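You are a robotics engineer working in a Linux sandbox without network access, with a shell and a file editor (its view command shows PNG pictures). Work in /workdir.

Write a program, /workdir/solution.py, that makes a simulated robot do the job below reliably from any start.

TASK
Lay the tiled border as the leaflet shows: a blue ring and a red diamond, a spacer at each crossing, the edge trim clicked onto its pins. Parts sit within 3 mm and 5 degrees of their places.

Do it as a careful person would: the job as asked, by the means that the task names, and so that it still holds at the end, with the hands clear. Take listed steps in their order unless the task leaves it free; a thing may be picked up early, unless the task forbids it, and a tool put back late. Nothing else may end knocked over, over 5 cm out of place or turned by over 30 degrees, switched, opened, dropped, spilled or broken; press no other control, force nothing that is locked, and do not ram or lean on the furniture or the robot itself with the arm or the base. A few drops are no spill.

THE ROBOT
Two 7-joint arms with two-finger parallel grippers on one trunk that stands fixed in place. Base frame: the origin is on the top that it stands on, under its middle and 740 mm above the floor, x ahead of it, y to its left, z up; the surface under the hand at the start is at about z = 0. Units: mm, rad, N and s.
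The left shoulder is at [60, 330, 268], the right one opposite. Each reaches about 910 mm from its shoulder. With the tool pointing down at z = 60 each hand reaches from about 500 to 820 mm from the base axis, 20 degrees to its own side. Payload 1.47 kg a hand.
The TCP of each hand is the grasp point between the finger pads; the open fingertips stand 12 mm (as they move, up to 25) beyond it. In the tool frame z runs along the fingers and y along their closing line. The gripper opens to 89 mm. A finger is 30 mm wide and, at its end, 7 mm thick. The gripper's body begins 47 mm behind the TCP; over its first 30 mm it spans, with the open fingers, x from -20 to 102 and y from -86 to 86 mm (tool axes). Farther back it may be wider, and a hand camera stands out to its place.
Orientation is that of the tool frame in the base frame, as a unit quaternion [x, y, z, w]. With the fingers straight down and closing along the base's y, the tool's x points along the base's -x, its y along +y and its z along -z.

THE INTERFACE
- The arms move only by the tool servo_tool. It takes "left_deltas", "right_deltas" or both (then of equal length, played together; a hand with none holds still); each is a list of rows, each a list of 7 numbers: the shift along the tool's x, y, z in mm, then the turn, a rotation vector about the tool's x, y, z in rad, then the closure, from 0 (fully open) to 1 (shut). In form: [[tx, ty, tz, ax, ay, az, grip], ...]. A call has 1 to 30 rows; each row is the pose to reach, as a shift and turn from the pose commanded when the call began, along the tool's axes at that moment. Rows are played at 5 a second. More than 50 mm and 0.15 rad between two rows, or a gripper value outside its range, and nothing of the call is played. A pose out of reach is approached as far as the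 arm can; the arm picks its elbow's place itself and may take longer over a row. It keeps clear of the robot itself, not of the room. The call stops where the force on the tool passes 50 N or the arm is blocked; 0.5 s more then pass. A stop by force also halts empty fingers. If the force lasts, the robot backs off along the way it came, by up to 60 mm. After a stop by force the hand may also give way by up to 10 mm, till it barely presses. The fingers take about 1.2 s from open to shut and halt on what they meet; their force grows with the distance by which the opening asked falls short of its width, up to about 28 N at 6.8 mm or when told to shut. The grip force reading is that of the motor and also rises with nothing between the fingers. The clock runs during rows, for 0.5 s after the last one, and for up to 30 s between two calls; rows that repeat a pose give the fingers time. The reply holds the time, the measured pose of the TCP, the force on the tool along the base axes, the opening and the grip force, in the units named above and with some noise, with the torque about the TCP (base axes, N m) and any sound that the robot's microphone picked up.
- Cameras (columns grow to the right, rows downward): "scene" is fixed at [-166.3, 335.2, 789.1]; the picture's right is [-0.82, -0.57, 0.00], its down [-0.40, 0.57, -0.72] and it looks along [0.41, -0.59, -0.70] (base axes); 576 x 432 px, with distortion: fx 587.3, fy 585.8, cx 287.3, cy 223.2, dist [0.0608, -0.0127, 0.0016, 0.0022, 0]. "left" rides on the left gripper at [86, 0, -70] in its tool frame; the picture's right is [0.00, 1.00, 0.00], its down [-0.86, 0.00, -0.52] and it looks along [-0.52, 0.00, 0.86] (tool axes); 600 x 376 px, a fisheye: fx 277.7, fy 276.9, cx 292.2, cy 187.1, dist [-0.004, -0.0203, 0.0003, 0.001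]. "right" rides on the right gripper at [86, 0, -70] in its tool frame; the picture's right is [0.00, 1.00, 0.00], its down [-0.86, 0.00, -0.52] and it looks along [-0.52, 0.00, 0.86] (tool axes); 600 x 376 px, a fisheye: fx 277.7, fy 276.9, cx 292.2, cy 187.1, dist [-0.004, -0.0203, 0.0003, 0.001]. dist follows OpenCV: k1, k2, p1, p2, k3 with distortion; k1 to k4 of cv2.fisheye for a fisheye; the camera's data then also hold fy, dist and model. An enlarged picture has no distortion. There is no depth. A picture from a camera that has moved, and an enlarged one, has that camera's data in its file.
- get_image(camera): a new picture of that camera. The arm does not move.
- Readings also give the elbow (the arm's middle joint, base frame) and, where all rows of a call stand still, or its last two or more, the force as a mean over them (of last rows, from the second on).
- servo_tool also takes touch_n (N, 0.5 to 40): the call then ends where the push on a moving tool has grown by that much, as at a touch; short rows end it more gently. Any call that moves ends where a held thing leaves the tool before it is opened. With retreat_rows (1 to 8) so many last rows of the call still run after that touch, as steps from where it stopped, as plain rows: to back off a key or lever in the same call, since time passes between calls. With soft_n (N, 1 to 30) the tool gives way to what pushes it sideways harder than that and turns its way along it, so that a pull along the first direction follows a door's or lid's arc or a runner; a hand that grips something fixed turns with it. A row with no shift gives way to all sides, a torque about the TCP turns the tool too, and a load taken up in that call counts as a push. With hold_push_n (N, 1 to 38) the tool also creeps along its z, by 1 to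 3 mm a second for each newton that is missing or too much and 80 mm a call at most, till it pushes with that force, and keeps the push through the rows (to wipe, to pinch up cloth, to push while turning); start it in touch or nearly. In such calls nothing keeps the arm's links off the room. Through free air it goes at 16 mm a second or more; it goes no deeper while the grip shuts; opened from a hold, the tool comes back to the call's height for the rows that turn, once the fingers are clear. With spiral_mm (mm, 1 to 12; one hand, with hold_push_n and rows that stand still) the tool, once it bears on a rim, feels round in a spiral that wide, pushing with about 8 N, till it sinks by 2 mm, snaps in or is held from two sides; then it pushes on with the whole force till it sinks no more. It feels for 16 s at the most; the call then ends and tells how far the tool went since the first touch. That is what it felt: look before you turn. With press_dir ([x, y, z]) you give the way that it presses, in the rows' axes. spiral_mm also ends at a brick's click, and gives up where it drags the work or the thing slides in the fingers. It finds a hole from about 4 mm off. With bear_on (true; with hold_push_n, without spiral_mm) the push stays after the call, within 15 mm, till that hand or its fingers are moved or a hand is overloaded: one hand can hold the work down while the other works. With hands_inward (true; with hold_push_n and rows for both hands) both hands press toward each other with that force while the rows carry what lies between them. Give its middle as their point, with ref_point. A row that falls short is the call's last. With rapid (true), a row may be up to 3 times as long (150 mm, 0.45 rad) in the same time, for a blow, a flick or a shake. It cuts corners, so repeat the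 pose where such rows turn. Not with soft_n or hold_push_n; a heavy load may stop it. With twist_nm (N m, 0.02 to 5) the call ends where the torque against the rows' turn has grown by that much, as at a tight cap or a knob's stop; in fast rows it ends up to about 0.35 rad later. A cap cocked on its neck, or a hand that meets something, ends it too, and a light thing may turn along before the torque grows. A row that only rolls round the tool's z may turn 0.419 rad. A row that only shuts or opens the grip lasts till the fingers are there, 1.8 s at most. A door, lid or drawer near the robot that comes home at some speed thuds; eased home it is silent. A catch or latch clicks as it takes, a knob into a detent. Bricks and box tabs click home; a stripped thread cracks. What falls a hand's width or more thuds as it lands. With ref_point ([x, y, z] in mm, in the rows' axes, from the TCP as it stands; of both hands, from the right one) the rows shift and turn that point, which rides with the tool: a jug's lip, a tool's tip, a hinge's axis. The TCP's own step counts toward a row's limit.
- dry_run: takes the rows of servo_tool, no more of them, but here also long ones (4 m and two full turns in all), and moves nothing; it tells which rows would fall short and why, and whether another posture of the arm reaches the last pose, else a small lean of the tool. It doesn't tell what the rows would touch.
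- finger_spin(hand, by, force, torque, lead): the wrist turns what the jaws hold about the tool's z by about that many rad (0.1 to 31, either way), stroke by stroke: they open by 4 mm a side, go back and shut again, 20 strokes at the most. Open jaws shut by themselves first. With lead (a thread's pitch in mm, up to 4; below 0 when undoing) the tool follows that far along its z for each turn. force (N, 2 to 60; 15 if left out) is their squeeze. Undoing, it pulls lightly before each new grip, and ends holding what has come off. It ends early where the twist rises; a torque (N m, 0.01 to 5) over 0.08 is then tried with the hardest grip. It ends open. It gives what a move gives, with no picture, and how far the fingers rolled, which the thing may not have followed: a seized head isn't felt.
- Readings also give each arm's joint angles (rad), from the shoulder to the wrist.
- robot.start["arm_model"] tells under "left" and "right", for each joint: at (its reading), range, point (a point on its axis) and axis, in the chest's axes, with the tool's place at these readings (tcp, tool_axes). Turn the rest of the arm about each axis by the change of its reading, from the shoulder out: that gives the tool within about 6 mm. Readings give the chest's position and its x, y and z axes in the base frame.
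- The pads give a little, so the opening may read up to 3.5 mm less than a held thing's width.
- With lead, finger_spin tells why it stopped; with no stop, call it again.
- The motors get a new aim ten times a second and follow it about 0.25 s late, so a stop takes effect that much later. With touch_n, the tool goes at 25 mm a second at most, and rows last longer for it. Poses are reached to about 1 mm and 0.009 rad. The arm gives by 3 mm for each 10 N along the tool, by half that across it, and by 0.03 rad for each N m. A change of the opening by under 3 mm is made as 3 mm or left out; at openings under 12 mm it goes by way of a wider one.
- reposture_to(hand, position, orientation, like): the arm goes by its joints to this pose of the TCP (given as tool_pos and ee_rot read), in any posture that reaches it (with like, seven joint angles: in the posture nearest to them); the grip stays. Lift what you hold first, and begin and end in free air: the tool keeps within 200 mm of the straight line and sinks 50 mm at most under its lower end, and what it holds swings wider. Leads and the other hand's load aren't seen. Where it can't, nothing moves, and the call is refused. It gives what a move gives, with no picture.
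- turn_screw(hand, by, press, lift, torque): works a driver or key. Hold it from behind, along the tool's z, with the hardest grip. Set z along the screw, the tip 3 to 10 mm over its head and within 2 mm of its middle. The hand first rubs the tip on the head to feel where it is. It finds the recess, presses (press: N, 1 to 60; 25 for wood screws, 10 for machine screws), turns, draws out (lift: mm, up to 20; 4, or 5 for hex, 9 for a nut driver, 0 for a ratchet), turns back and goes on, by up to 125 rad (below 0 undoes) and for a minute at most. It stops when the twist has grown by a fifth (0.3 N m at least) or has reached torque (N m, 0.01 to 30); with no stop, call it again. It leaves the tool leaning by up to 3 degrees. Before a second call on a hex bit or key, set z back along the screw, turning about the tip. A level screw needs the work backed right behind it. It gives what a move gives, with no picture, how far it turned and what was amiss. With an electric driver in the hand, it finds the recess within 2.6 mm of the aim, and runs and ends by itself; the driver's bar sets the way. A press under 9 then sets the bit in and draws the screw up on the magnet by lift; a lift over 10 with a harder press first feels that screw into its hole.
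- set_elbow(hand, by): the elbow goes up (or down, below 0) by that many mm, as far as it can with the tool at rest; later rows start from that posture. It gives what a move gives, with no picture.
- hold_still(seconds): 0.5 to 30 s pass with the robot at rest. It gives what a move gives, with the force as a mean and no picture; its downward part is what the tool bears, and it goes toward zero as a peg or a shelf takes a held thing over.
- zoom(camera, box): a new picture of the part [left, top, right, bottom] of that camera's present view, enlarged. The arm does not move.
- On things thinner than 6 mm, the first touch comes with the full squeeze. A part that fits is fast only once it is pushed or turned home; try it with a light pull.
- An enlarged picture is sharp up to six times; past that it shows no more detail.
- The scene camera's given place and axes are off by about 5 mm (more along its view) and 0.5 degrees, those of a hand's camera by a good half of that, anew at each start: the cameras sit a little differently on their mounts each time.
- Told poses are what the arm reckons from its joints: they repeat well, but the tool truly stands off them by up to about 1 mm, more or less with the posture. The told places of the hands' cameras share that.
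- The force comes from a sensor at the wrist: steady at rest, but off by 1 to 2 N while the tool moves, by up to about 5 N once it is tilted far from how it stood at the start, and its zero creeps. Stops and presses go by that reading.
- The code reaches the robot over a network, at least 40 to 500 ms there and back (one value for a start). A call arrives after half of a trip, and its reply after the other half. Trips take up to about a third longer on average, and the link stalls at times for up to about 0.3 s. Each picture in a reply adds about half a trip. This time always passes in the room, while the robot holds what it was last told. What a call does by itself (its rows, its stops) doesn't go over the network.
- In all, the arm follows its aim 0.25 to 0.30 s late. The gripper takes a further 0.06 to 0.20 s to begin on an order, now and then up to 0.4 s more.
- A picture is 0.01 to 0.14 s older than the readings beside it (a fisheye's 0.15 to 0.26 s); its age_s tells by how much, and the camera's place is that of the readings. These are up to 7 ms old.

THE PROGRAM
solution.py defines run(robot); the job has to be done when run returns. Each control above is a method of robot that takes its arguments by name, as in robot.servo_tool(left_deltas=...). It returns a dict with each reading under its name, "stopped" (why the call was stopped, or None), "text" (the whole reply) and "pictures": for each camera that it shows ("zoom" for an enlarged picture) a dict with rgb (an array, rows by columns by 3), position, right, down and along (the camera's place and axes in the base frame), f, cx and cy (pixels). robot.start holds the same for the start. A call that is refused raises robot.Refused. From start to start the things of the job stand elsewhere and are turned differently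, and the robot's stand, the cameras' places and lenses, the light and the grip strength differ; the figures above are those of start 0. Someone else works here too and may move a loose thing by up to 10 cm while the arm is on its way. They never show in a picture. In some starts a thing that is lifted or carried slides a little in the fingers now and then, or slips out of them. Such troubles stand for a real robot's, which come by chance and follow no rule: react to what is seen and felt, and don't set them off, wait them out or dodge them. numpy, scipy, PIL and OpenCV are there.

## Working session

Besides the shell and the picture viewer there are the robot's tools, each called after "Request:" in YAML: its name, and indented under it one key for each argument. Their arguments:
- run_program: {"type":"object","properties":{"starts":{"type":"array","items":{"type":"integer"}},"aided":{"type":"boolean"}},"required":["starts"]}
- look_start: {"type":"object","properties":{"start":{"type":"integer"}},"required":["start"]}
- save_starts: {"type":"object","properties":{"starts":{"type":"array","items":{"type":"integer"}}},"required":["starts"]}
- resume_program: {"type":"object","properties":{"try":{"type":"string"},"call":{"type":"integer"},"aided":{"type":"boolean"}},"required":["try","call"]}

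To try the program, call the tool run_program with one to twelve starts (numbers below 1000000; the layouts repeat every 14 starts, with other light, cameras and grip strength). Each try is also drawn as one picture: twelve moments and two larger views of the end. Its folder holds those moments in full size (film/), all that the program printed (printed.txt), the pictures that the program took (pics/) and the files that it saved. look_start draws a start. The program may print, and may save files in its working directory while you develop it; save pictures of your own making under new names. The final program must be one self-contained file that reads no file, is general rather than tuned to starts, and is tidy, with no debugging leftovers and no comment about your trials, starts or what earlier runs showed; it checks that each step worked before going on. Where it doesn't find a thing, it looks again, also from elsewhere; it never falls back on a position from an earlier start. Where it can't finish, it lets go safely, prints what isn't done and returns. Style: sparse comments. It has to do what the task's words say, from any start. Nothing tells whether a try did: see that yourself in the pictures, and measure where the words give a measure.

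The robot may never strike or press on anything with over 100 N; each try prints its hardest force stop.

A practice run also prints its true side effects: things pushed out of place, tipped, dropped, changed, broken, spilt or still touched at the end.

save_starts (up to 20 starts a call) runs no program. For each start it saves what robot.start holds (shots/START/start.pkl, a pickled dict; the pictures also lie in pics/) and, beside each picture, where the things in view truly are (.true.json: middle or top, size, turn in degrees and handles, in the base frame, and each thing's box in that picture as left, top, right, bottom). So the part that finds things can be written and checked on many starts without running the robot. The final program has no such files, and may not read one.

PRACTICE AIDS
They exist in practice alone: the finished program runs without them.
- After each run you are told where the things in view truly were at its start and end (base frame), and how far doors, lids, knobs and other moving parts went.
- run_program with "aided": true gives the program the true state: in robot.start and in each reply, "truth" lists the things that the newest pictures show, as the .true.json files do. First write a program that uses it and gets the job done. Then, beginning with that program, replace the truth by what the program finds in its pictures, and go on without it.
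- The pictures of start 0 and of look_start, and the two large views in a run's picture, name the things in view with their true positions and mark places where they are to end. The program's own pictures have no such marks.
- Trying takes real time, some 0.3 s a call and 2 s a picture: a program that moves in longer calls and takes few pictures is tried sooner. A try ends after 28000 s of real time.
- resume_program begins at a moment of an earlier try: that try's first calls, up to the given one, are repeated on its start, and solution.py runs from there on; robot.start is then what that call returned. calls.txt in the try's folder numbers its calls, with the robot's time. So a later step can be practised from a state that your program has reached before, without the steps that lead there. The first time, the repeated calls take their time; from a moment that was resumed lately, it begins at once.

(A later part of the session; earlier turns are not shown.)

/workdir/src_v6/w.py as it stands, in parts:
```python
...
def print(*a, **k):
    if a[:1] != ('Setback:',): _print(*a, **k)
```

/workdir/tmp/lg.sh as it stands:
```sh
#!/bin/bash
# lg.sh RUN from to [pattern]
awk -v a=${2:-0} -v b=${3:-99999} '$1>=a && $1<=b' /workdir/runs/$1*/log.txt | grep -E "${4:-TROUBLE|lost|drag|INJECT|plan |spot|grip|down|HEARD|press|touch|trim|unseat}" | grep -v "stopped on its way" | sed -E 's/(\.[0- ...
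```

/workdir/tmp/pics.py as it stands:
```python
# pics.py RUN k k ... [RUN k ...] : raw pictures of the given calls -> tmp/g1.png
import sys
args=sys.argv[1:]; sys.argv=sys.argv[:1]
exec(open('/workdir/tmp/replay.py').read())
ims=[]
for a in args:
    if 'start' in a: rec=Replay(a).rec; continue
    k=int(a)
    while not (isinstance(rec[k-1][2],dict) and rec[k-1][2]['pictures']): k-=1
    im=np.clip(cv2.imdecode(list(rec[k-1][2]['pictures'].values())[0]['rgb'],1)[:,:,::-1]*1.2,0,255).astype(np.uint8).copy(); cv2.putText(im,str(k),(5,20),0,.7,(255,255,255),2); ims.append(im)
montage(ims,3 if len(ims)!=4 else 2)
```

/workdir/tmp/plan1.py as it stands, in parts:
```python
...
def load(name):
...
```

Request:
run_program:
  starts: [92,93,94,95]

```text
start 92: the program ran to its end; ended at 2277 s after 1170 calls; force stops 0; side effects: none; picture: runs/048_start92/film.png
truly, at the start (base frame, mm): blue cement tile middle [429.0, -91.0, 8.0], turned -1.0 degrees; blue cement tile middle [458.0, -573.0, 8.0], turned -101.0 degrees; blue cement tile middle [336.0, 17.0, 8.0], turned 87.0 degrees; blue cement tile middle [275.0, -525.0, 8.0], turned 173.0 degrees; red cement tile middle [457.0, -473.0, 8.0], turned 90.0 degrees; red cement tile middle [337.0, -54.0, 8.0], turned -174.0 degrees; red cement tile middle [386.0, -516.0, 8.0], turned 5.0 degrees; red cement tile middle [496.0, -13.0, 8.0], turned -51.0 degrees; green cross spacer middle [236.0, -147.0, 13.0], turned -72.0 degrees; green cross spacer middle [334.0, -112.0, 13.0], turned -52.0 degrees; green cross spacer middle [235.0, -102.0, 13.0], turned -66.0 degrees; front edge trim middle [216.0, -349.0, 8.0], turned -73.0 degrees; chrome cover dome middle [325.0, 140.0, 12.0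], turned -90.0 degrees; red handwheel middle [410.0, 180.0, 11.0], turned -90.0 degrees; brass bonnet middle [240.0, 155.0, 29.0], turned -90.0 degrees; leaflet middle [606.0, -275.0, 133.0], turned -90.0 degrees
truly, at the end (base frame, mm): blue cement tile middle [382.0, -254.0, 20.0], turned 90.0 degrees; blue cement tile middle [328.0, -254.0, 20.0], turned 0.0 degrees; blue cement tile middle [382.0, -200.0, 20.0], turned -180.0 degrees; blue cement tile middle [328.0, -200.0, 20.0], turned -90.0 degrees; red cement tile middle [327.0, -307.0, 20.0], turned -90.0 degrees; red cement tile middle [328.0, -360.0, 20.0], turned 0.0 degrees; red cement tile middle [382.0, -360.0, 20.0], turned 90.0 degrees; red cement tile middle [382.0, -307.0, 20.0], turned -180.0 degrees; green cross spacer middle [355.0, -226.0, 32.0], turned 90.0 degrees; green cross spacer middle [355.0, -280.0, 32.0], turned -90.0 degrees; green cross spacer middle [356.0, -333.0, 32.0], turned 90.0 degrees; front edge trim middle [335.0, -410.0, 33.0], turned -106.0 degrees; blue index button middle [320.0, 225.0, 7.0], turned -90.0 degrees; chrome cover dome middle [325.0, 140.0, 12.0], turned -90.0 degrees; brass bonnet middle [240.0, 155.0, 29.0], turned -90.0 degrees; red handwheel middle [410.0, 180.0, 11.0], turned -90.0 degrees
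Not done: the trim, the last check

start 93: the program ran to its end; ended at 1566 s after 922 calls; force stops 0; side effects: none; picture: runs/048_start93/film.png
truly, at the start (base frame, mm): blue cement tile middle [408.0, -39.0, 8.0], turned -5.0 degrees; blue cement tile middle [363.0, -514.0, 8.0], turned -117.0 degrees; blue cement tile middle [279.0, 34.0, 8.0], turned 80.0 degrees; blue cement tile middle [189.0, -448.0, 8.0], turned -146.0 degrees; red cement tile middle [396.0, -393.0, 8.0], turned 108.0 degrees; red cement tile middle [297.0, -51.0, 8.0], turned 179.0 degrees; red cement tile middle [275.0, -453.0, 8.0], turned 7.0 degrees; red cement tile middle [373.0, 101.0, 8.0], turned -86.0 degrees; green cross spacer middle [175.0, -38.0, 13.0], turned -73.0 degrees; green cross spacer middle [243.0, -36.0, 13.0], turned -95.0 degrees; green cross spacer middle [153.0, 54.0, 13.0], turned -42.0 degrees; front edge trim middle [155.0, -281.0, 8.0], turned -89.0 degrees; leaflet middle [555.0, -197.0, 133.0], turned -91.0 degrees; chrome cover dome middle [275.0, 190.0, 12.0], turned -90.0 degrees; red handwheel middle [360.0, 230.0, 11.0], turned -90.0 degrees
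truly, at the end (base frame, mm): blue cement tile middle [332.0, -204.0, 20.0], turned 90.0 degrees; blue cement tile middle [279.0, -151.0, 20.0], turned -90.0 degrees; blue cement tile middle [332.0, -151.0, 20.0], turned -180.0 degrees; blue cement tile middle [279.0, -204.0, 20.0], turned 0.0 degrees; red cement tile middle [279.0, -310.0, 20.0], turned 0.0 degrees; red cement tile middle [279.0, -257.0, 20.0], turned -90.0 degrees; red cement tile middle [332.0, -310.0, 20.0], turned 90.0 degrees; red cement tile middle [332.0, -257.0, 20.0], turned 180.0 degrees; green cross spacer middle [306.0, -283.0, 32.0], turned -90.0 degrees; green cross spacer middle [306.0, -230.0, 32.0], turned -90.0 degrees; green cross spacer middle [305.0, -178.0, 32.0], turned 90.0 degrees; front edge trim middle [246.0, -230.0, 20.0], turned 90.0 degrees; red handwheel middle [360.0, 230.0, 11.0], turned -90.0 degrees; chrome cover dome middle [275.0, 190.0, 12.0], turned -90.0 degrees; brass bonnet middle [190.0, 205.0, 29.0], turned -90.0 degrees; leaflet middle [564.0, 475.0, 133.0], turned -90.0 degrees
The border is laid.

start 94: the program ran to its end; ended at 1306 s after 754 calls; force stops 0; side effects: none; picture: runs/048_start94/film.png
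truly, at the start (base frame, mm): blue cement tile middle [375.0, -52.0, 8.0], turned 2.0 degrees; blue cement tile middle [201.0, -517.0, 8.0], turned -61.0 degrees; blue cement tile middle [293.0, 92.0, 8.0], turned 80.0 degrees; blue cement tile middle [186.0, -441.0, 8.0], turned 176.0 degrees; red cement tile middle [396.0, -471.0, 8.0], turned 92.0 degrees; red cement tile middle [307.0, -12.0, 8.0], turned -174.0 degrees; red cement tile middle [299.0, -456.0, 8.0], turned 7.0 degrees; red cement tile middle [413.0, 47.0, 8.0], turned -79.0 degrees; green cross spacer middle [105.0, -121.0, 13.0], turned -59.0 degrees; green cross spacer middle [136.0, -17.0, 13.0], turned -113.0 degrees; green cross spacer middle [223.0, 14.0, 13.0], turned -59.0 degrees; front edge trim middle [157.0, -267.0, 8.0], turned -89.0 degrees; leaflet middle [545.0, -223.0, 133.0], turned -92.0 degrees; red handwheel middle [360.0, 230.0, 11.0], turned -90.0 degrees; chrome cover dome middle [275.0, 190.0, 12.0], turned -90.0 degrees; brass bonnet middle [190.0, 205.0, 29.0], turned -90.0 degrees
truly, at the end (base frame, mm): blue cement tile middle [332.0, -150.0, 20.0], turned -180.0 degrees; blue cement tile middle [332.0, -203.0, 20.0], turned 90.0 degrees; blue cement tile middle [279.0, -150.0, 20.0], turned -90.0 degrees; blue cement tile middle [279.0, -203.0, 20.0], turned 0.0 degrees; red cement tile middle [279.0, -256.0, 20.0], turned -90.0 degrees; red cement tile middle [332.0, -310.0, 20.0], turned 90.0 degrees; red cement tile middle [332.0, -256.0, 20.0], turned 180.0 degrees; red cement tile middle [279.0, -310.0, 20.0], turned 0.0 degrees; green cross spacer middle [334.0, -377.0, 8.0], turned 140.0 degrees; green cross spacer middle [136.0, -17.0, 13.0], turned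 -113.0 degrees; green cross spacer middle [223.0, 14.0, 13.0], turned -59.0 degrees; front edge trim middle [157.0, -267.0, 8.0], turned -89.0 degrees; red handwheel middle [360.0, 230.0, 11.0], turned -90.0 degrees; chrome cover dome middle [275.0, 190.0, 12.0], turned -90.0 degrees; blue index button middle [270.0, 275.0, 7.0], turned -90.0 degrees; brass bonnet middle [190.0, 205.0, 29.0], turned -90.0 degrees
Not done: 3 spacers, the trim, the last check

start 95: the program ran to its end; ended at 1054 s after 691 calls; force stops 0; side effects: none; picture: runs/048_start95/film.png
truly, at the start (base frame, mm): blue cement tile middle [396.0, -33.0, 8.0], turned -20.0 degrees; blue cement tile middle [324.0, -539.0, 8.0], turned -101.0 degrees; blue cement tile middle [276.0, 85.0, 8.0], turned 90.0 degrees; blue cement tile middle [189.0, -425.0, 8.0], turned 158.0 degrees; red cement tile middle [399.0, -465.0, 8.0], turned 89.0 degrees; red cement tile middle [274.0, -11.0, 8.0], turned 161.0 degrees; red cement tile middle [269.0, -456.0, 8.0], turned -4.0 degrees; red cement tile middle [407.0, 65.0, 8.0], turned -99.0 degrees; green cross spacer middle [151.0, -71.0, 13.0], turned -106.0 degrees; green cross spacer middle [101.0, -38.0, 13.0], turned -49.0 degrees; green cross spacer middle [164.0, -1.0, 13.0], turned -72.0 degrees; front edge trim middle [170.0, -235.0, 8.0], turned -92.0 degrees; leaflet middle [571.0, -302.0, 133.0], turned -90.0 degrees; red handwheel middle [360.0, 230.0, 11.0], turned -90.0 degrees; chrome cover dome middle [275.0, 190.0, 12.0], turned -90.0 degrees
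truly, at the end (base frame, mm): blue cement tile middle [279.0, -150.0, 20.0], turned -90.0 degrees; blue cement tile middle [332.0, -204.0, 20.0], turned 90.0 degrees; blue cement tile middle [332.0, -150.0, 20.0], turned -180.0 degrees; blue cement tile middle [279.0, -204.0, 20.0], turned 0.0 degrees; red cement tile middle [279.0, -310.0, 20.0], turned 0.0 degrees; red cement tile middle [332.0, -310.0, 20.0], turned 90.0 degrees; red cement tile middle [332.0, -257.0, 20.0], turned -180.0 degrees; red cement tile middle [279.0, -257.0, 20.0], turned -90.0 degrees; green cross spacer middle [306.0, -178.0, 32.0], turned -179.0 degrees; green cross spacer middle [306.0, -231.0, 32.0], turned 0.0 degrees; green cross spacer middle [305.0, -283.0, 32.0], turned -90.0 degrees; front edge trim middle [246.0, -230.0, 20.0], turned -90.0 degrees; red handwheel middle [360.0, 230.0, 11.0], turned -90.0 degrees; chrome cover dome middle [275.0, 190.0, 12.0], turned -90.0 degrees; brass bonnet middle [190.0, 205.0, 29.0], turned -90.0 degrees
The border is laid.
```

```bash
cd /workdir && tmp/lg.sh 048_start94 330 9999 "TROUBLE|lost|drag|INJECT|plan |spot|stock|newly|grip" | head -70
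```

```text
330 spot red [272.9 -194.6 36.7 y88.1 l27.4] 1.0 moved 1.5
334 grip 50.1 27.0
347 lost red top 6 None 0.6
347 lost red side 1 [299.8 0.7 51.0 y88.3 l0.8] 0.8
374 plan right red [299.8 0.7 50.0 y88.3 l0.0] pick [299.8 0.7 59.1 y-91.6 l0.0] -> None [299.3 -20.0 34.5 y88.3 l57.3]
377 spot red [299.9 0.6 50.1 y88.1 l0.0] 0.7 moved 0.2
381 grip 50.1 27.1
394 lost red top 27 [299.6 -2.8 16.4 y-91.8 l0.6] 1.0
396 plan right red [299.6 -2.8 16.0 y-91.8 l0.0] pick [299.6 -2.8 33.1 y88.1 l0.0] -> (1, 1) [268.9 -257.0 28.0 y-89.8 l0.0]
399 spot red [299.7 -2.6 16.0 y-91.7 l0.0] 0.9 moved 0.3
403 grip 50.1 27.7
420 plan right blue [186.8 -442.6 16.0 y175.4 l0.0] pick [191.4 -442.9 28.6 y175.4 l11.5] -> None [240.0 -441.9 16.0 y175.4 l0.0]
424 spot blue [185.5 -442.1 16.0 y175.4 l0.0] 1.0 moved 1.4
428 grip 50.1 26.5
431 INJECT blue [240.0 -441.9 44.0 y175.4 l0.0]
441 lost blue top 16 [240.1 -440.7 16.6 y175.9 l0.7] 1.0
443 plan right blue [240.1 -440.7 16.0 y175.9 l0.0] pick [240.1 -440.7 33.1 y-94.0 l0.0] -> (1, 2) [268.8 -203.8 28.0 y0.1 l0.0]
448 spot blue [240.0 -440.8 16.0 y175.9 l0.0] 1.0 moved 0.1
452 grip 50.1 27.5
454 INJECT blue [268.8 -395.2 51.0 y136.0 l0.0]
464 lost blue top 26 [265.9 -398.9 16.0 y139.5 l0.8] 1.0
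466 plan right blue [265.9 -398.9 16.0 y139.5 l0.0] pick [259.4 -406.5 33.1 y-130.4 l0.0] -> (1, 2) [268.8 -203.8 28.0 y0.1 l0.0]
470 spot blue [265.9 -399.5 16.0 y139.6 l0.0] 1.0 moved 0.6
474 grip 50.1 26.8
501 plan right spacer [105.3 -122.6 25.5 y0.0 l0.0] pick [110.3 -117.7 40.9 y45.0 l0.0] -> 0 [305.3 -283.5 44.5 y0.1 l0.0]
506 spot spacer [105.1 -121.9 25.5 y30.8 l0.0] 1.0 moved 0.8
508 plan right spacer [105.1 -121.9 25.5 y30.8 l0.0] pick [111.8 -123.6 40.9 y-14.1 l0.0] -> 0 [305.3 -283.5 44.5 y0.1 l0.0]
511 spot spacer [105.1 -122.2 25.5 y30.8 l0.0] 1.0 moved 0.3
515 grip 9.6 28.3
517 INJECT spacer [305.3 -283.5 57.5 y0.1 l0.0]
527 lost spacer top 128 [310.7 -282.9 45.3 y0.1 l19.4] 0.7
529 plan right spacer [310.7 -282.9 45.3 y0.1 l19.4] pick [309.2 -282.9 62.1 y-179.8 l19.4] -> None [300.0 -412.3 25.5 y0.1 l0.0]
532 spot spacer [310.7 -282.9 45.9 y-0.5 l18.7] 0.5 moved 0.1
536 grip 10.0 27.9
538 INJECT spacer [300.0 -412.3 57.5 y0.1 l0.0]
548 lost spacer top 128 [290.2 -425.2 4.5 y43.2 l109.5] 0.9
550 plan right spacer [290.2 -425.2 3.3 y43.2 l109.5] pick [281.6 -424.6 29.5 y175.8 l20.1] -> None [304.8 -440.2 31.5 y66.1 l23.6]
553 spot spacer [288.4 -425.4 3.3 y44.0 l105.3] 1.0 moved 1.8
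557 grip 17.2 28.3
559 INJECT spacer [350.4 -431.9 58.5 y51.8 l75.6]
570 lost spacer top 128 [330.7 -376.0 4.3 y106.9 l108.3] 0.9
572 plan right spacer [330.7 -376.0 3.6 y106.9 l108.3] pick [325.9 -382.0 29.2 y-128.5 l14.3] -> None [333.7 -407.6 27.9 y106.9 l28.1]
576 spot spacer [330.1 -376.9 3.6 y105.0 l106.1] 0.9 moved 1.1
580 grip 17.9 27.6
582 INJECT spacer [334.9 -403.0 74.6 y106.8 l35.9]
592 lost spacer top 128 [324.5 -383.3 4.3 y-114.7 l108.8] 0.9
592 TROUBLE a part is out of reach 
611 stock s(325,-383) s(137,-17) s(223,14) t(157,-268)
611 newly covered
616 drag spacer [324.5 -383.3 3.5 y-114.7 l108.8] [ -0. -24. 0.]
618 TROUBLE the jaws do not get round a part 
626 lost spacer top 128 [323.9 -383.5 5.1 y-100.9 l105.7] 0.9
626 TROUBLE a part is out of reach 
646 stock s(324,-384) s(136,-17) s(224,13) t(157,-267)
646 newly covered [663.0 -331.8 0.0 y0.0 l0.0] [631.0 10.8 0.0 y0.0 l0.0]
651 drag spacer [323.9 -383.5 4.3 y-100.9 l105.7] [ -0. -24. 0.]
653 TROUBLE the jaws do not get round a part 
661 lost spacer top 128 [323.9 -383.6 5.1 y-99.8 l105.3] 0.9
661 TROUBLE a part is out of reach 
681 stock s(324,-384) s(137,-17) s(223,13) t(157,-268)
681 newly covered
686 drag spacer [323.9 -383.6 4.4 y-99.8 l105.3] [ -0. -24. 0.]
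688 TROUBLE the jaws do not get round a part 
696 lost spacer top 128 [324.1 -384.0 4.5 y-98.8 l106.6] 0.9
696 TROUBLE a part is out of reach 
716 stock s(324,-384) s(136,-17) s(223,14) t(157,-268)
716 newly covered [653.9 -466.6 0.0 y0.0 l0.0]
721 drag spacer [324.1 -384.0 4.1 y-98.8 l106.6] [ -0. -24. 0.]
723 TROUBLE the jaws do not get round a part 
731 lost spacer top 128 [324.3 -384.2 4.7 y-96.7 l106.3] 0.9
```

```bash
cd /workdir && grep -n INJECT runs/048_start92/log.txt | cut -c1-100; tmp/lg.sh 048_start92 640 9999 "TROUBLE|lost|drag|INJECT|plan |spot|stock|newly|grip" | head -70
```

```text
19: 62 INJECT red [385.50 -156.13 51.00 y153.87 l0.0]
47:143 INJECT red [425.29 -69.01 141.00 y-82.96 l0.0]
68:218 INJECT red [406.00 -257.05 51.00 y120.99 l0.0]
92:290 INJECT blue [415.44 -179.36 51.00 y-134.57 l0.0]
107:334 INJECT blue [344.14 -444.03 51.00 y142.40 l0.0]
113:356 INJECT blue [398.44 -574.90 51.00 y-101.05 l0.0]
212:536 INJECT spacer [322.30 -237.92 60.50 y7.37 l0.0]
219:560 INJECT trim [210.00 -412.38 44.00 y17.22 l0.0]
225:582 INJECT spacer [171.05 -212.42 49.96 y-146.28 l106.6]
277:669 INJECT spacer [313.11 -186.33 60.50 y13.46 l0.0]
311:768 INJECT spacer [354.61 -227.79 56.28 y0.03 l1.1]
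317:788 INJECT spacer [354.77 -227.99 61.56 y-0.13 l4.1]
389:909 INJECT trim [293.61 -280.69 49.88 y0.87 l0.7]
396:930 INJECT trim [341.86 -411.02 77.54 y165.75 l46.8]
654 plan right spacer [235.5 -101.4 25.5 y0.0 l0.0] pick [230.5 -96.4 40.9 y135.0 l0.0] -> 0 [355.9 -333.0 44.5 y-0.2 l0.0]
658 spot spacer [235.8 -102.2 25.5 y23.6 l0.0] 1.0 moved 0.9
660 plan right spacer [235.8 -102.2 25.5 y23.6 l0.0] pick [229.2 -99.7 40.9 y158.6 l0.0] -> 0 [355.9 -333.0 44.5 y-0.2 l0.0]
663 spot spacer [235.7 -102.8 25.5 y23.7 l0.0] 1.0 moved 0.6
667 grip 9.6 28.2
669 INJECT spacer [313.1 -186.3 60.5 y13.4 l0.0]
679 lost spacer top 384 [342.8 -125.8 5.3 y-78.3 l106.5] 0.9
681 plan right spacer [333.8 -110.6 25.5 y0.0 l0.0] pick [323.4 -106.3 41.4 y-22.5 l26.9] -> None [270.0 -117.1 25.5 y0.0 l0.0]
684 spot spacer [333.2 -111.3 25.5 y38.5 l0.0] 0.8 moved 0.9
686 plan right spacer [333.2 -111.3 25.5 y38.5 l0.0] pick [322.0 -110.1 41.4 y173.5 l26.9] -> None [300.0 -58.1 25.5 y38.5 l0.0]
690 spot spacer [332.9 -110.8 25.5 y38.6 l0.0] 0.9 moved 0.6
694 grip 9.6 27.8
705 plan left spacer [342.8 -125.8 4.1 y-78.3 l106.5] pick [347.9 -120.0 29.2 y48.9 l14.3] -> None [326.3 -121.4 28.1 y-78.3 l26.3]
709 spot spacer [341.5 -125.8 4.1 y-81.0 l106.2] 0.9 moved 1.2
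713 grip 17.6 28.0
726 lost spacer top 128 [334.3 -113.4 25.8 y5.4 l1.1] 0.9
728 plan left spacer [300.0 -58.1 25.5 y38.5 l0.0] pick [300.7 -51.1 40.9 y83.5 l0.0] -> 1 [356.3 -280.0 44.5 y-0.2 l0.0]
731 spot spacer [299.8 -57.6 25.5 y38.6 l0.0] 0.9 moved 0.4
735 grip 9.6 27.9
750 plan left spacer [334.3 -113.4 25.5 y5.4 l0.0] pick [338.7 -108.0 40.9 y50.4 l0.0] -> 2 [356.4 -226.9 44.5 y-0.2 l0.0]
753 spot spacer [334.0 -112.9 25.5 y5.4 l0.0] 0.9 moved 0.5
757 grip 9.6 27.7
768 INJECT spacer [354.6 -227.7 56.2 y0.0 l1.1]
778 lost spacer top 128 [354.0 -228.3 45.6 y-0.8 l5.8] 0.8
780 plan left spacer [354.0 -228.3 45.6 y-0.8 l5.8] pick [357.7 -224.2 61.6 y44.2 l5.8] -> None [360.0 -117.1 25.5 y-0.8 l0.0]
783 spot spacer [354.7 -227.9 44.7 y-0.1 l4.1] 0.7 moved 0.8
787 grip 9.6 28.0
788 INJECT spacer [354.7 -227.9 61.5 y-0.1 l4.1]
798 lost spacer top 128 [360.2 -227.6 44.4 y0.4 l18.0] 0.7
800 plan left spacer [360.2 -227.6 44.4 y0.4 l18.0] pick [357.5 -230.8 61.6 y21.7 l7.4] -> None [360.0 -117.1 25.5 y0.4 l0.0]
804 spot spacer [360.9 -227.0 44.2 y1.1 l16.9] 0.3 moved 0.9
804 TROUBLE a part is not where it was 
810 lost spacer top 256 [356.8 -228.4 45.9 y90.4 l6.2] 0.8
812 plan left spacer [356.8 -228.4 45.9 y90.4 l6.2] pick [353.2 -224.4 62.0 y135.4 l6.2] -> None [360.0 -117.1 25.5 y90.4 l0.0]
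815 spot spacer [355.8 -228.2 44.5 y90.9 l3.5] 0.7 moved 1.0
819 grip 9.6 27.8
851 plan right spacer [360.0 -117.1 25.5 y90.4 l0.0] pick [355.0 -112.2 40.9 y135.4 l0.0] -> 0 [356.0 -333.1 44.5 y-0.2 l0.0]
854 spot spacer [359.8 -117.4 25.5 y89.5 l0.0] 1.0 moved 0.4
858 grip 9.6 28.6
872 plan right spacer [154.4 -175.1 25.5 y45.9 l0.0] pick [161.4 -175.0 40.9 y0.9 l0.0] -> 2 [356.4 -226.9 44.5 y-0.2 l0.0]
877 spot spacer [154.6 -175.6 25.5 y46.8 l0.0] 1.0 moved 0.5
881 grip 9.6 28.0
896 plan right trim [210.7 -413.4 16.0 y16.8 l0.0] pick [225.2 -461.2 35.6 y-73.1 l0.0] -> trim [296.7 -279.7 34.4 y-0.2 l0.0]
901 spot trim [210.4 -413.9 16.0 y17.0 l0.0] 0.9 moved 0.6
905 grip 14.0 28.1
909 INJECT trim [293.6 -280.6 49.8 y0.8 l0.7]
919 lost trim top 48 [296.9 -280.0 22.9 y179.7 l4.6] 0.6
919 lost trim side 40 [281.1 -280.1 25.1 y-2.1 l1.1] 0.8
921 plan right trim [281.1 -280.1 25.1 y177.8 l1.1] pick [280.5 -305.2 44.6 y-92.1 l1.1] -> None [345.8 -468.2 29.4 y161.7 l62.2]
924 spot trim [281.0 -280.8 25.1 y177.8 l1.1] 1.0 moved 0.7
928 grip 16.0 27.9
930 INJECT trim [341.8 -411.0 77.5 y165.7 l46.8]
940 lost trim top 52 None 0.6
940 lost trim side 1 None 0.6
940 lost trim side 40 [423.3 -303.6 25.6 y0.1 l1.6] 0.6
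940 TROUBLE a part is out of reach 
960 stock t(423,-304)
960 newly covered
964 drag trim [423.3 -303.6 25.6 y-179.8 l1.6] [24. 0. 0.]
966 TROUBLE the jaws do not get round a part 
974 lost trim top 56 None 0.6
974 lost trim side 1 None 0.6
974 lost trim side 40 [420.2 -285.7 35.3 y-0.0 l1.1] 0.6
976 plan right trim [420.2 -285.7 35.3 y179.9 l1.1] pick [420.5 -285.9 54.9 y-90.0 l1.1] -> None [345.8 -468.2 29.4 y161.7 l62.2]
980 spot trim [421.5 -285.7 35.3 y179.6 l1.1] 0.5 moved 1.4
980 TROUBLE a part is not where it was 
986 lost trim top 54 None 0.6
986 lost trim side 1 None 0.6
986 lost trim side 40 None 0.6
992 lost trim top 56 None 0.6
```

```bash
cd /workdir && python3 tmp/pics.py 048_start94 589 592 626 048_start92 937 940 974 2>&1 | tail -3; python3 -c "
import cv2
im=cv2.imread('/workdir/tmp/g1.png'); print(im.shape); cv2.imwrite('/workdir/tmp/g1.png',cv2.resize(im,None,fx=.8,fy=.8,interpolation=cv2.INTER_AREA))"; awk '$1>=611 && $1<=626' runs/048_start94/log.txt | cut -c1-200; sed -n 612,620p runs/048_start94/calls.txt | cut -c1-200
```

```text
(1200, 1800, 3)
611 stock s(325,-383) s(137,-17) s(223,14) t(157,-268)
611   newly covered
614   elbow left [-44. 465.] [-55.2, 445.9, 517.1]
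616   drag spacer [324.54 -383.31 3.52 y-114.72 l108.8] [ -0. -24.   0.]
618 TROUBLE the jaws do not get round a part 
626   lost spacer top 128 [323.91 -383.50 5.17 y-100.92 l105.7] 0.99
626 TROUBLE a part is out of reach 
612 994.6 s servo_tool
613 996.4 s servo_tool
614 997.6 s set_elbow
615 998.0 s dry_run
616 1001.4 s servo_tool
617 1004.9 s servo_tool
618 1007.9 s servo_tool
619 1010.0 s servo_tool
620 1012.2 s servo_tool
```

View /workdir/tmp/g1.png

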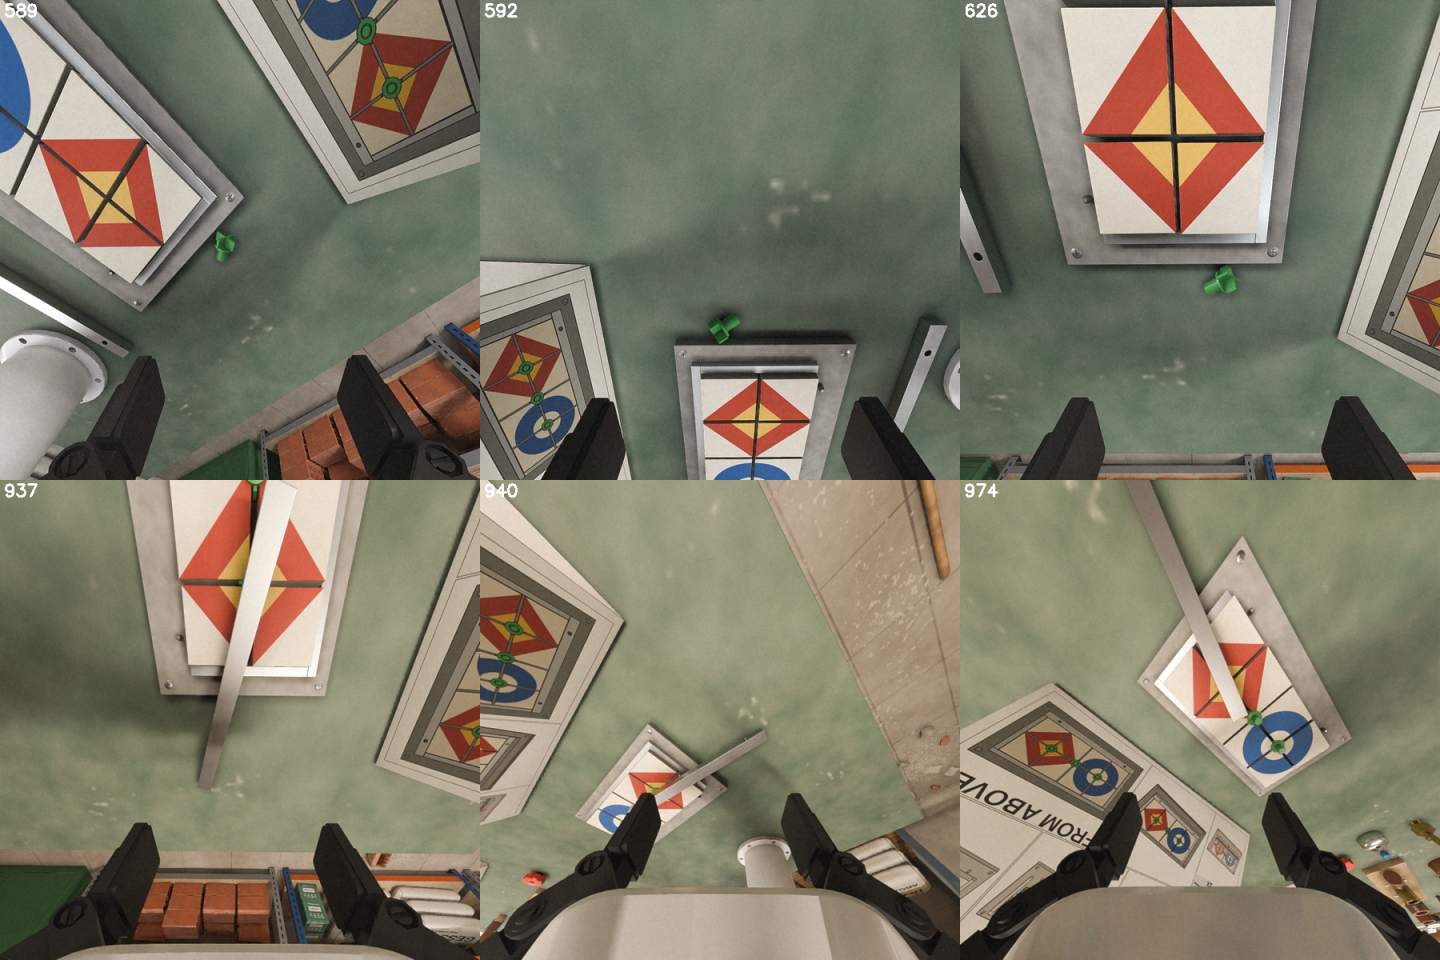

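```bash
cd /workdir && cat > tmp/q2.py <<'EOF'
import pickle,sys,numpy as np
np.set_printoptions(precision=1,suppress=True,linewidth=200)
st,rec=pickle.load(open(f'/workdir/runs/{sys.argv[1]}/rec.pkl','rb'))
for k in map(int,sys.argv[2:]):
    n,kw,r=rec[k-1]
    side='right' if 'right_deltas' in kw else 'left'
    rows=kw.get(side+'_deltas',[[0]*7])
    print(k,n,side,len(rows),np.array(rows[-1]),{a:b for a,b in kw.items() if 'deltas' not in a},'->',r[side+'_tool_pos'],r[side+'_ee_rot'],r[side+'_ft_force'],r[side+'_opening'],r['stopped'])
EOF
python3 tmp/q2.py 048_start94 616 617 618 619 651 652 653; grep -n -E "^SPACER|^def fingertip|^BED|^FACE|^RAIL|BED," -A3 src/a.py | head -40; grep -l " drag spacer" runs/*/log.txt
```

```text
616 servo_tool right 13 [-222.6 -115.1  204.1    0.     0.    -0.8    1. ] {} -> [335.1, -376.3, 76.7] [0.922, -0.386, -0.001, 0.001] [0.3, -0.7, 0.4] 0.0 None
617 servo_tool right 15 [ 0.  0. 42.  0.  0.  0.  1.] {'touch_n': 3} -> [335.7, -376.6, 42.9] [0.922, -0.386, -0.001, 0.001] [0.0, -1.0, 0.5] 0.0 stopped in row 14 (right hand): the force on the tool changed by as much as was asked; the commanded pose now lies on the row's line, as far along as the tool got
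618 servo_tool right 11 [17.  17.   0.7  0.   0.   0.   1. ] {'touch_n': 20} -> [335.5, -400.4, 41.4] [0.922, -0.386, -0.001, 0.001] [0.3, -0.7, 0.4] 0.0 None
619 servo_tool right 3 [0.  0.  0.  0.  0.  0.  0.9] {} -> [335.4, -400.4, 41.4] [0.922, -0.386, -0.001, 0.001] [0.2, -0.8, 0.3] 8.1 None
651 servo_tool right 13 [-223.1 -114.2  203.9    0.     0.    -0.8    1. ] {} -> [334.0, -375.9, 75.7] [0.923, -0.384, -0.002, 0.003] [0.0, -0.7, 0.4] 0.0 None
652 servo_tool right 15 [ 0.  0. 42.  0.  0.  0.  1.] {'touch_n': 3} -> [335.4, -376.4, 42.5] [0.923, -0.384, -0.002, 0.003] [0.1, -0.6, 1.1] 0.0 stopped in row 13 (right hand): the force on the tool changed by as much as was asked; the commanded pose now lies on the row's line, as far along as the tool got
653 servo_tool right 11 [17.  17.   0.7  0.   0.   0.   1. ] {'touch_n': 20} -> [334.2, -400.5, 41.2] [0.923, -0.384, -0.003, 0.003] [-0.1, -0.5, 0.3] 0.0 None
12:BED, RAIL, FACE = 12.0, 20.0, 28.0
13-CROSSINGS = (-53.0, 0.0, 53.0)
14-CAMERA_AT = np.array([86.0, 0.0, -70.0])
15-CAMERA_AXES = np.array([[0, 1, 0], [-0.8552, 0, -0.5184], [-0.5184, 0, 0.8552]]).T
--
121:def fingertip(opening):
122-    return np.interp(opening, [0, 15, 30, 49, 60, 70, 80, 89], [24.3, 25.2, 25.0, 23.3, 21.5, 19.2, 16.0, 12.2])
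123-
124-
--
255:    rows = rim((-85, -130), (75, 130), BED, eye, True, 5)
256-    rows += [stroke((x, -103, RAIL), (x, 103, RAIL), (1, 0, 0), LIGHT, 0, 0.6, 4) for x in (52.15, 59.85)]
257-    rows += [stroke((-50, y, RAIL), (50, y, RAIL), (0, 1, 0), LIGHT, 0, 0.6, 4)
258-             for y in (-112.85, -105.15, 105.15, 112.85)]
--
290:SPACER = [corners((-10.95, -1.1, -25.45), (10.95, 1.1, -16.55)),
291-          corners((-1.1, -10.95, -25.45), (1.1, 10.95, -16.55)),
292-          np.vstack([ring(9, -16.5), ring(9, -15)]), np.vstack([ring(5, -15), ring(5, -1), ring(4, 0)])]
293-
runs/033_start42/log.txt
runs/036_start50/log.txt
runs/036_start51/log.txt
runs/037_start56/log.txt
runs/037_start57/log.txt
runs/041_start68/log.txt
runs/048_start94/log.txt
```

```bash
cd /workdir && for r in 033_start42 036_start50 036_start51 037_start56 037_start57 041_start68; do echo $r; grep -A3 " drag " runs/$r/log.txt | grep -E "drag|lost" | sed -E 's/(\.[0-9])[0-9]/\1/g; s/ +/ /g' | cut -c1-110 | head -4; done; cat src/x.py src/y.py; python3 tmp/state.py 048_start94 611
```

```text
033_start42
 41 drag spacer [271.0 -229.0 45.9 y-178.4 l45.5] [24. 0. 0.]
 51 lost spacer top 128 [253.3 -229.3 45.3 y179.1 l46.4] 1.0
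036_start50
579 drag spacer [290.8 -121.4 4.0 y104.3 l106.7] [ 0. 24. 0.]
589 lost spacer top 128 [298.4 -113.8 3.3 y123.4 l112.6] 0.9
621 drag spacer [297.5 -114.7 2.5 y124.2 l111.1] [ 0. 24. 0.]
631 lost spacer top 128 [298.7 -113.2 4.8 y124.4 l110.6] 0.9
036_start51
520 drag spacer [292.4 -230.4 35.4 y178.8 l78.9] [-12. -20.7 0. ]
530 lost spacer top 128 [292.6 -229.8 35.7 y-179.9 l75.8] 0.9
561 drag spacer [292.6 -230.1 36.0 y-179.0 l75.7] [-12. -20.7 0. ]
571 lost spacer top 128 [292.5 -230.1 35.1 y179.5 l77.5] 0.9
037_start56
501 drag spacer [296.8 -229.5 44.9 y7.1 l46.9] [ 0. 24. 0.]
511 lost spacer top 128 [291.8 -231.6 44.3 y4.3 l46.8] 0.9
532 drag spacer [291.8 -231.6 44.3 y4.3 l46.8] [ 0. 24. 0.]
542 lost spacer top 192 [317.7 -226.7 37.1 y-1.8 l68.8] 0.8
037_start57
442 drag spacer [304.0 -297.0 34.3 y-88.4 l80.4] [24. 0. 0.]
452 lost spacer top 192 [304.8 -295.4 35.3 y-92.2 l72.5] 0.9
473 drag spacer [304.8 -295.4 35.3 y-92.2 l72.5] [12. 20.7 0. ]
483 lost spacer top 256 [304.7 -295.9 32.3 y-85.5 l82.3] 0.9
041_start68
484 drag spacer [319.9 -491.8 3.8 y-4.2 l107.6] [ -0. -24. 0.]
494 lost spacer top 128 [332.0 -496.6 4.2 y-23.9 l109.0] 0.9


def experiment(job):
    laid, step = len(job.room.laid), job.next_step
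    job.next_step = lambda: step() if len(job.room.laid) <= laid + 1 or 'trim' in job.room.laid else None
    job.let_go()
    job.work()
    job.finish()
    print(job.undone())


# ---- restoring a state for experiments
def restore(robot):
    import zlib, base64
    st = min(pickle.loads(zlib.decompress(base64.b64decode(_STATE))), key=lambda s: abs(s['start']['time_s'] - robot.start['time_s']))
    note('resumed at', st['start']['time_s'], robot.start['time_s'])
    robot.start = st['start']
    job = Job(robot)
    job.room = Room(st['board']); job.room.survey(st['bare'] | (st['heights'] > 0), st['heights'] > 0)
    job.room.loose = [Part(*p) for p in st['loose']]
    job.room.laid = {k: Part(*p) for k, p in st['laid'].items()}
    job.lost = st['lost'] and Part(*st['lost'])
    job.__dict__.update(st['flags'])
    for arm in job.arms:
        a = st['arms'][arm.side]
        arm.camera.__dict__.update(a['cam'])
        arm.closure, arm.shift, arm.parked, arm.aim = a['closure'], a['shift'], a['parked'], a['aim']
    if st['carrying']:
        side, part, grip, goal, slot = st['carrying']
        job.carrying = Plan([a for a in job.arms if a.side == side][0], Part(*part), grip, goal, slot)
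    return job
def _run(robot):
    experiment(restore(robot))
048_start94 611 t 984.6 laid 8 loose ['spacer', 'spacer', 'spacer', 'trim'] carrying None lost None
```

```bash
cd /workdir && ls tmp/states | tr '\n' ' '; for r in 036_start50 036_start51 037_start57 037_start56 041_start68; do echo; echo $r; grep -B4 " drag " runs/$r/log.txt | grep -E "stock" | head -1 | cut -c1-60; tail -1 runs/$r/printed.txt; done
```

```text
020_start42_535.pkl 020_start43_775.pkl 020_start44_435.pkl 020_start45_191.pkl 037_start56_478.pkl 037_start57_415.pkl 037_start61_690.pkl 041_start62_682.pkl 041_start67_1337.pkl 046_start102_369.pkl 048_start94_611.pkl 
036_start50
577 stock s(237,-145) s(291,-121) t(218,-347)
Not done: the trim, the last check

036_start51
508 stock s(175,-39) s(243,-37) t(156,-281)
Not done: 3 spacers, the trim, the last check

037_start57
436 stock s(304,-297) s(145,91) s(203,-70) t(196,-228)
Not done: 3 spacers, the trim, the last check

037_start56
499 stock s(297,-230) s(121,-57) s(216,-48) t(191,-199)
Not done: 3 spacers, the trim, the last check

041_start68
480 stock s(320,-492) s(89,-228) s(255,-75) t(157,-314)
The border is laid.
```

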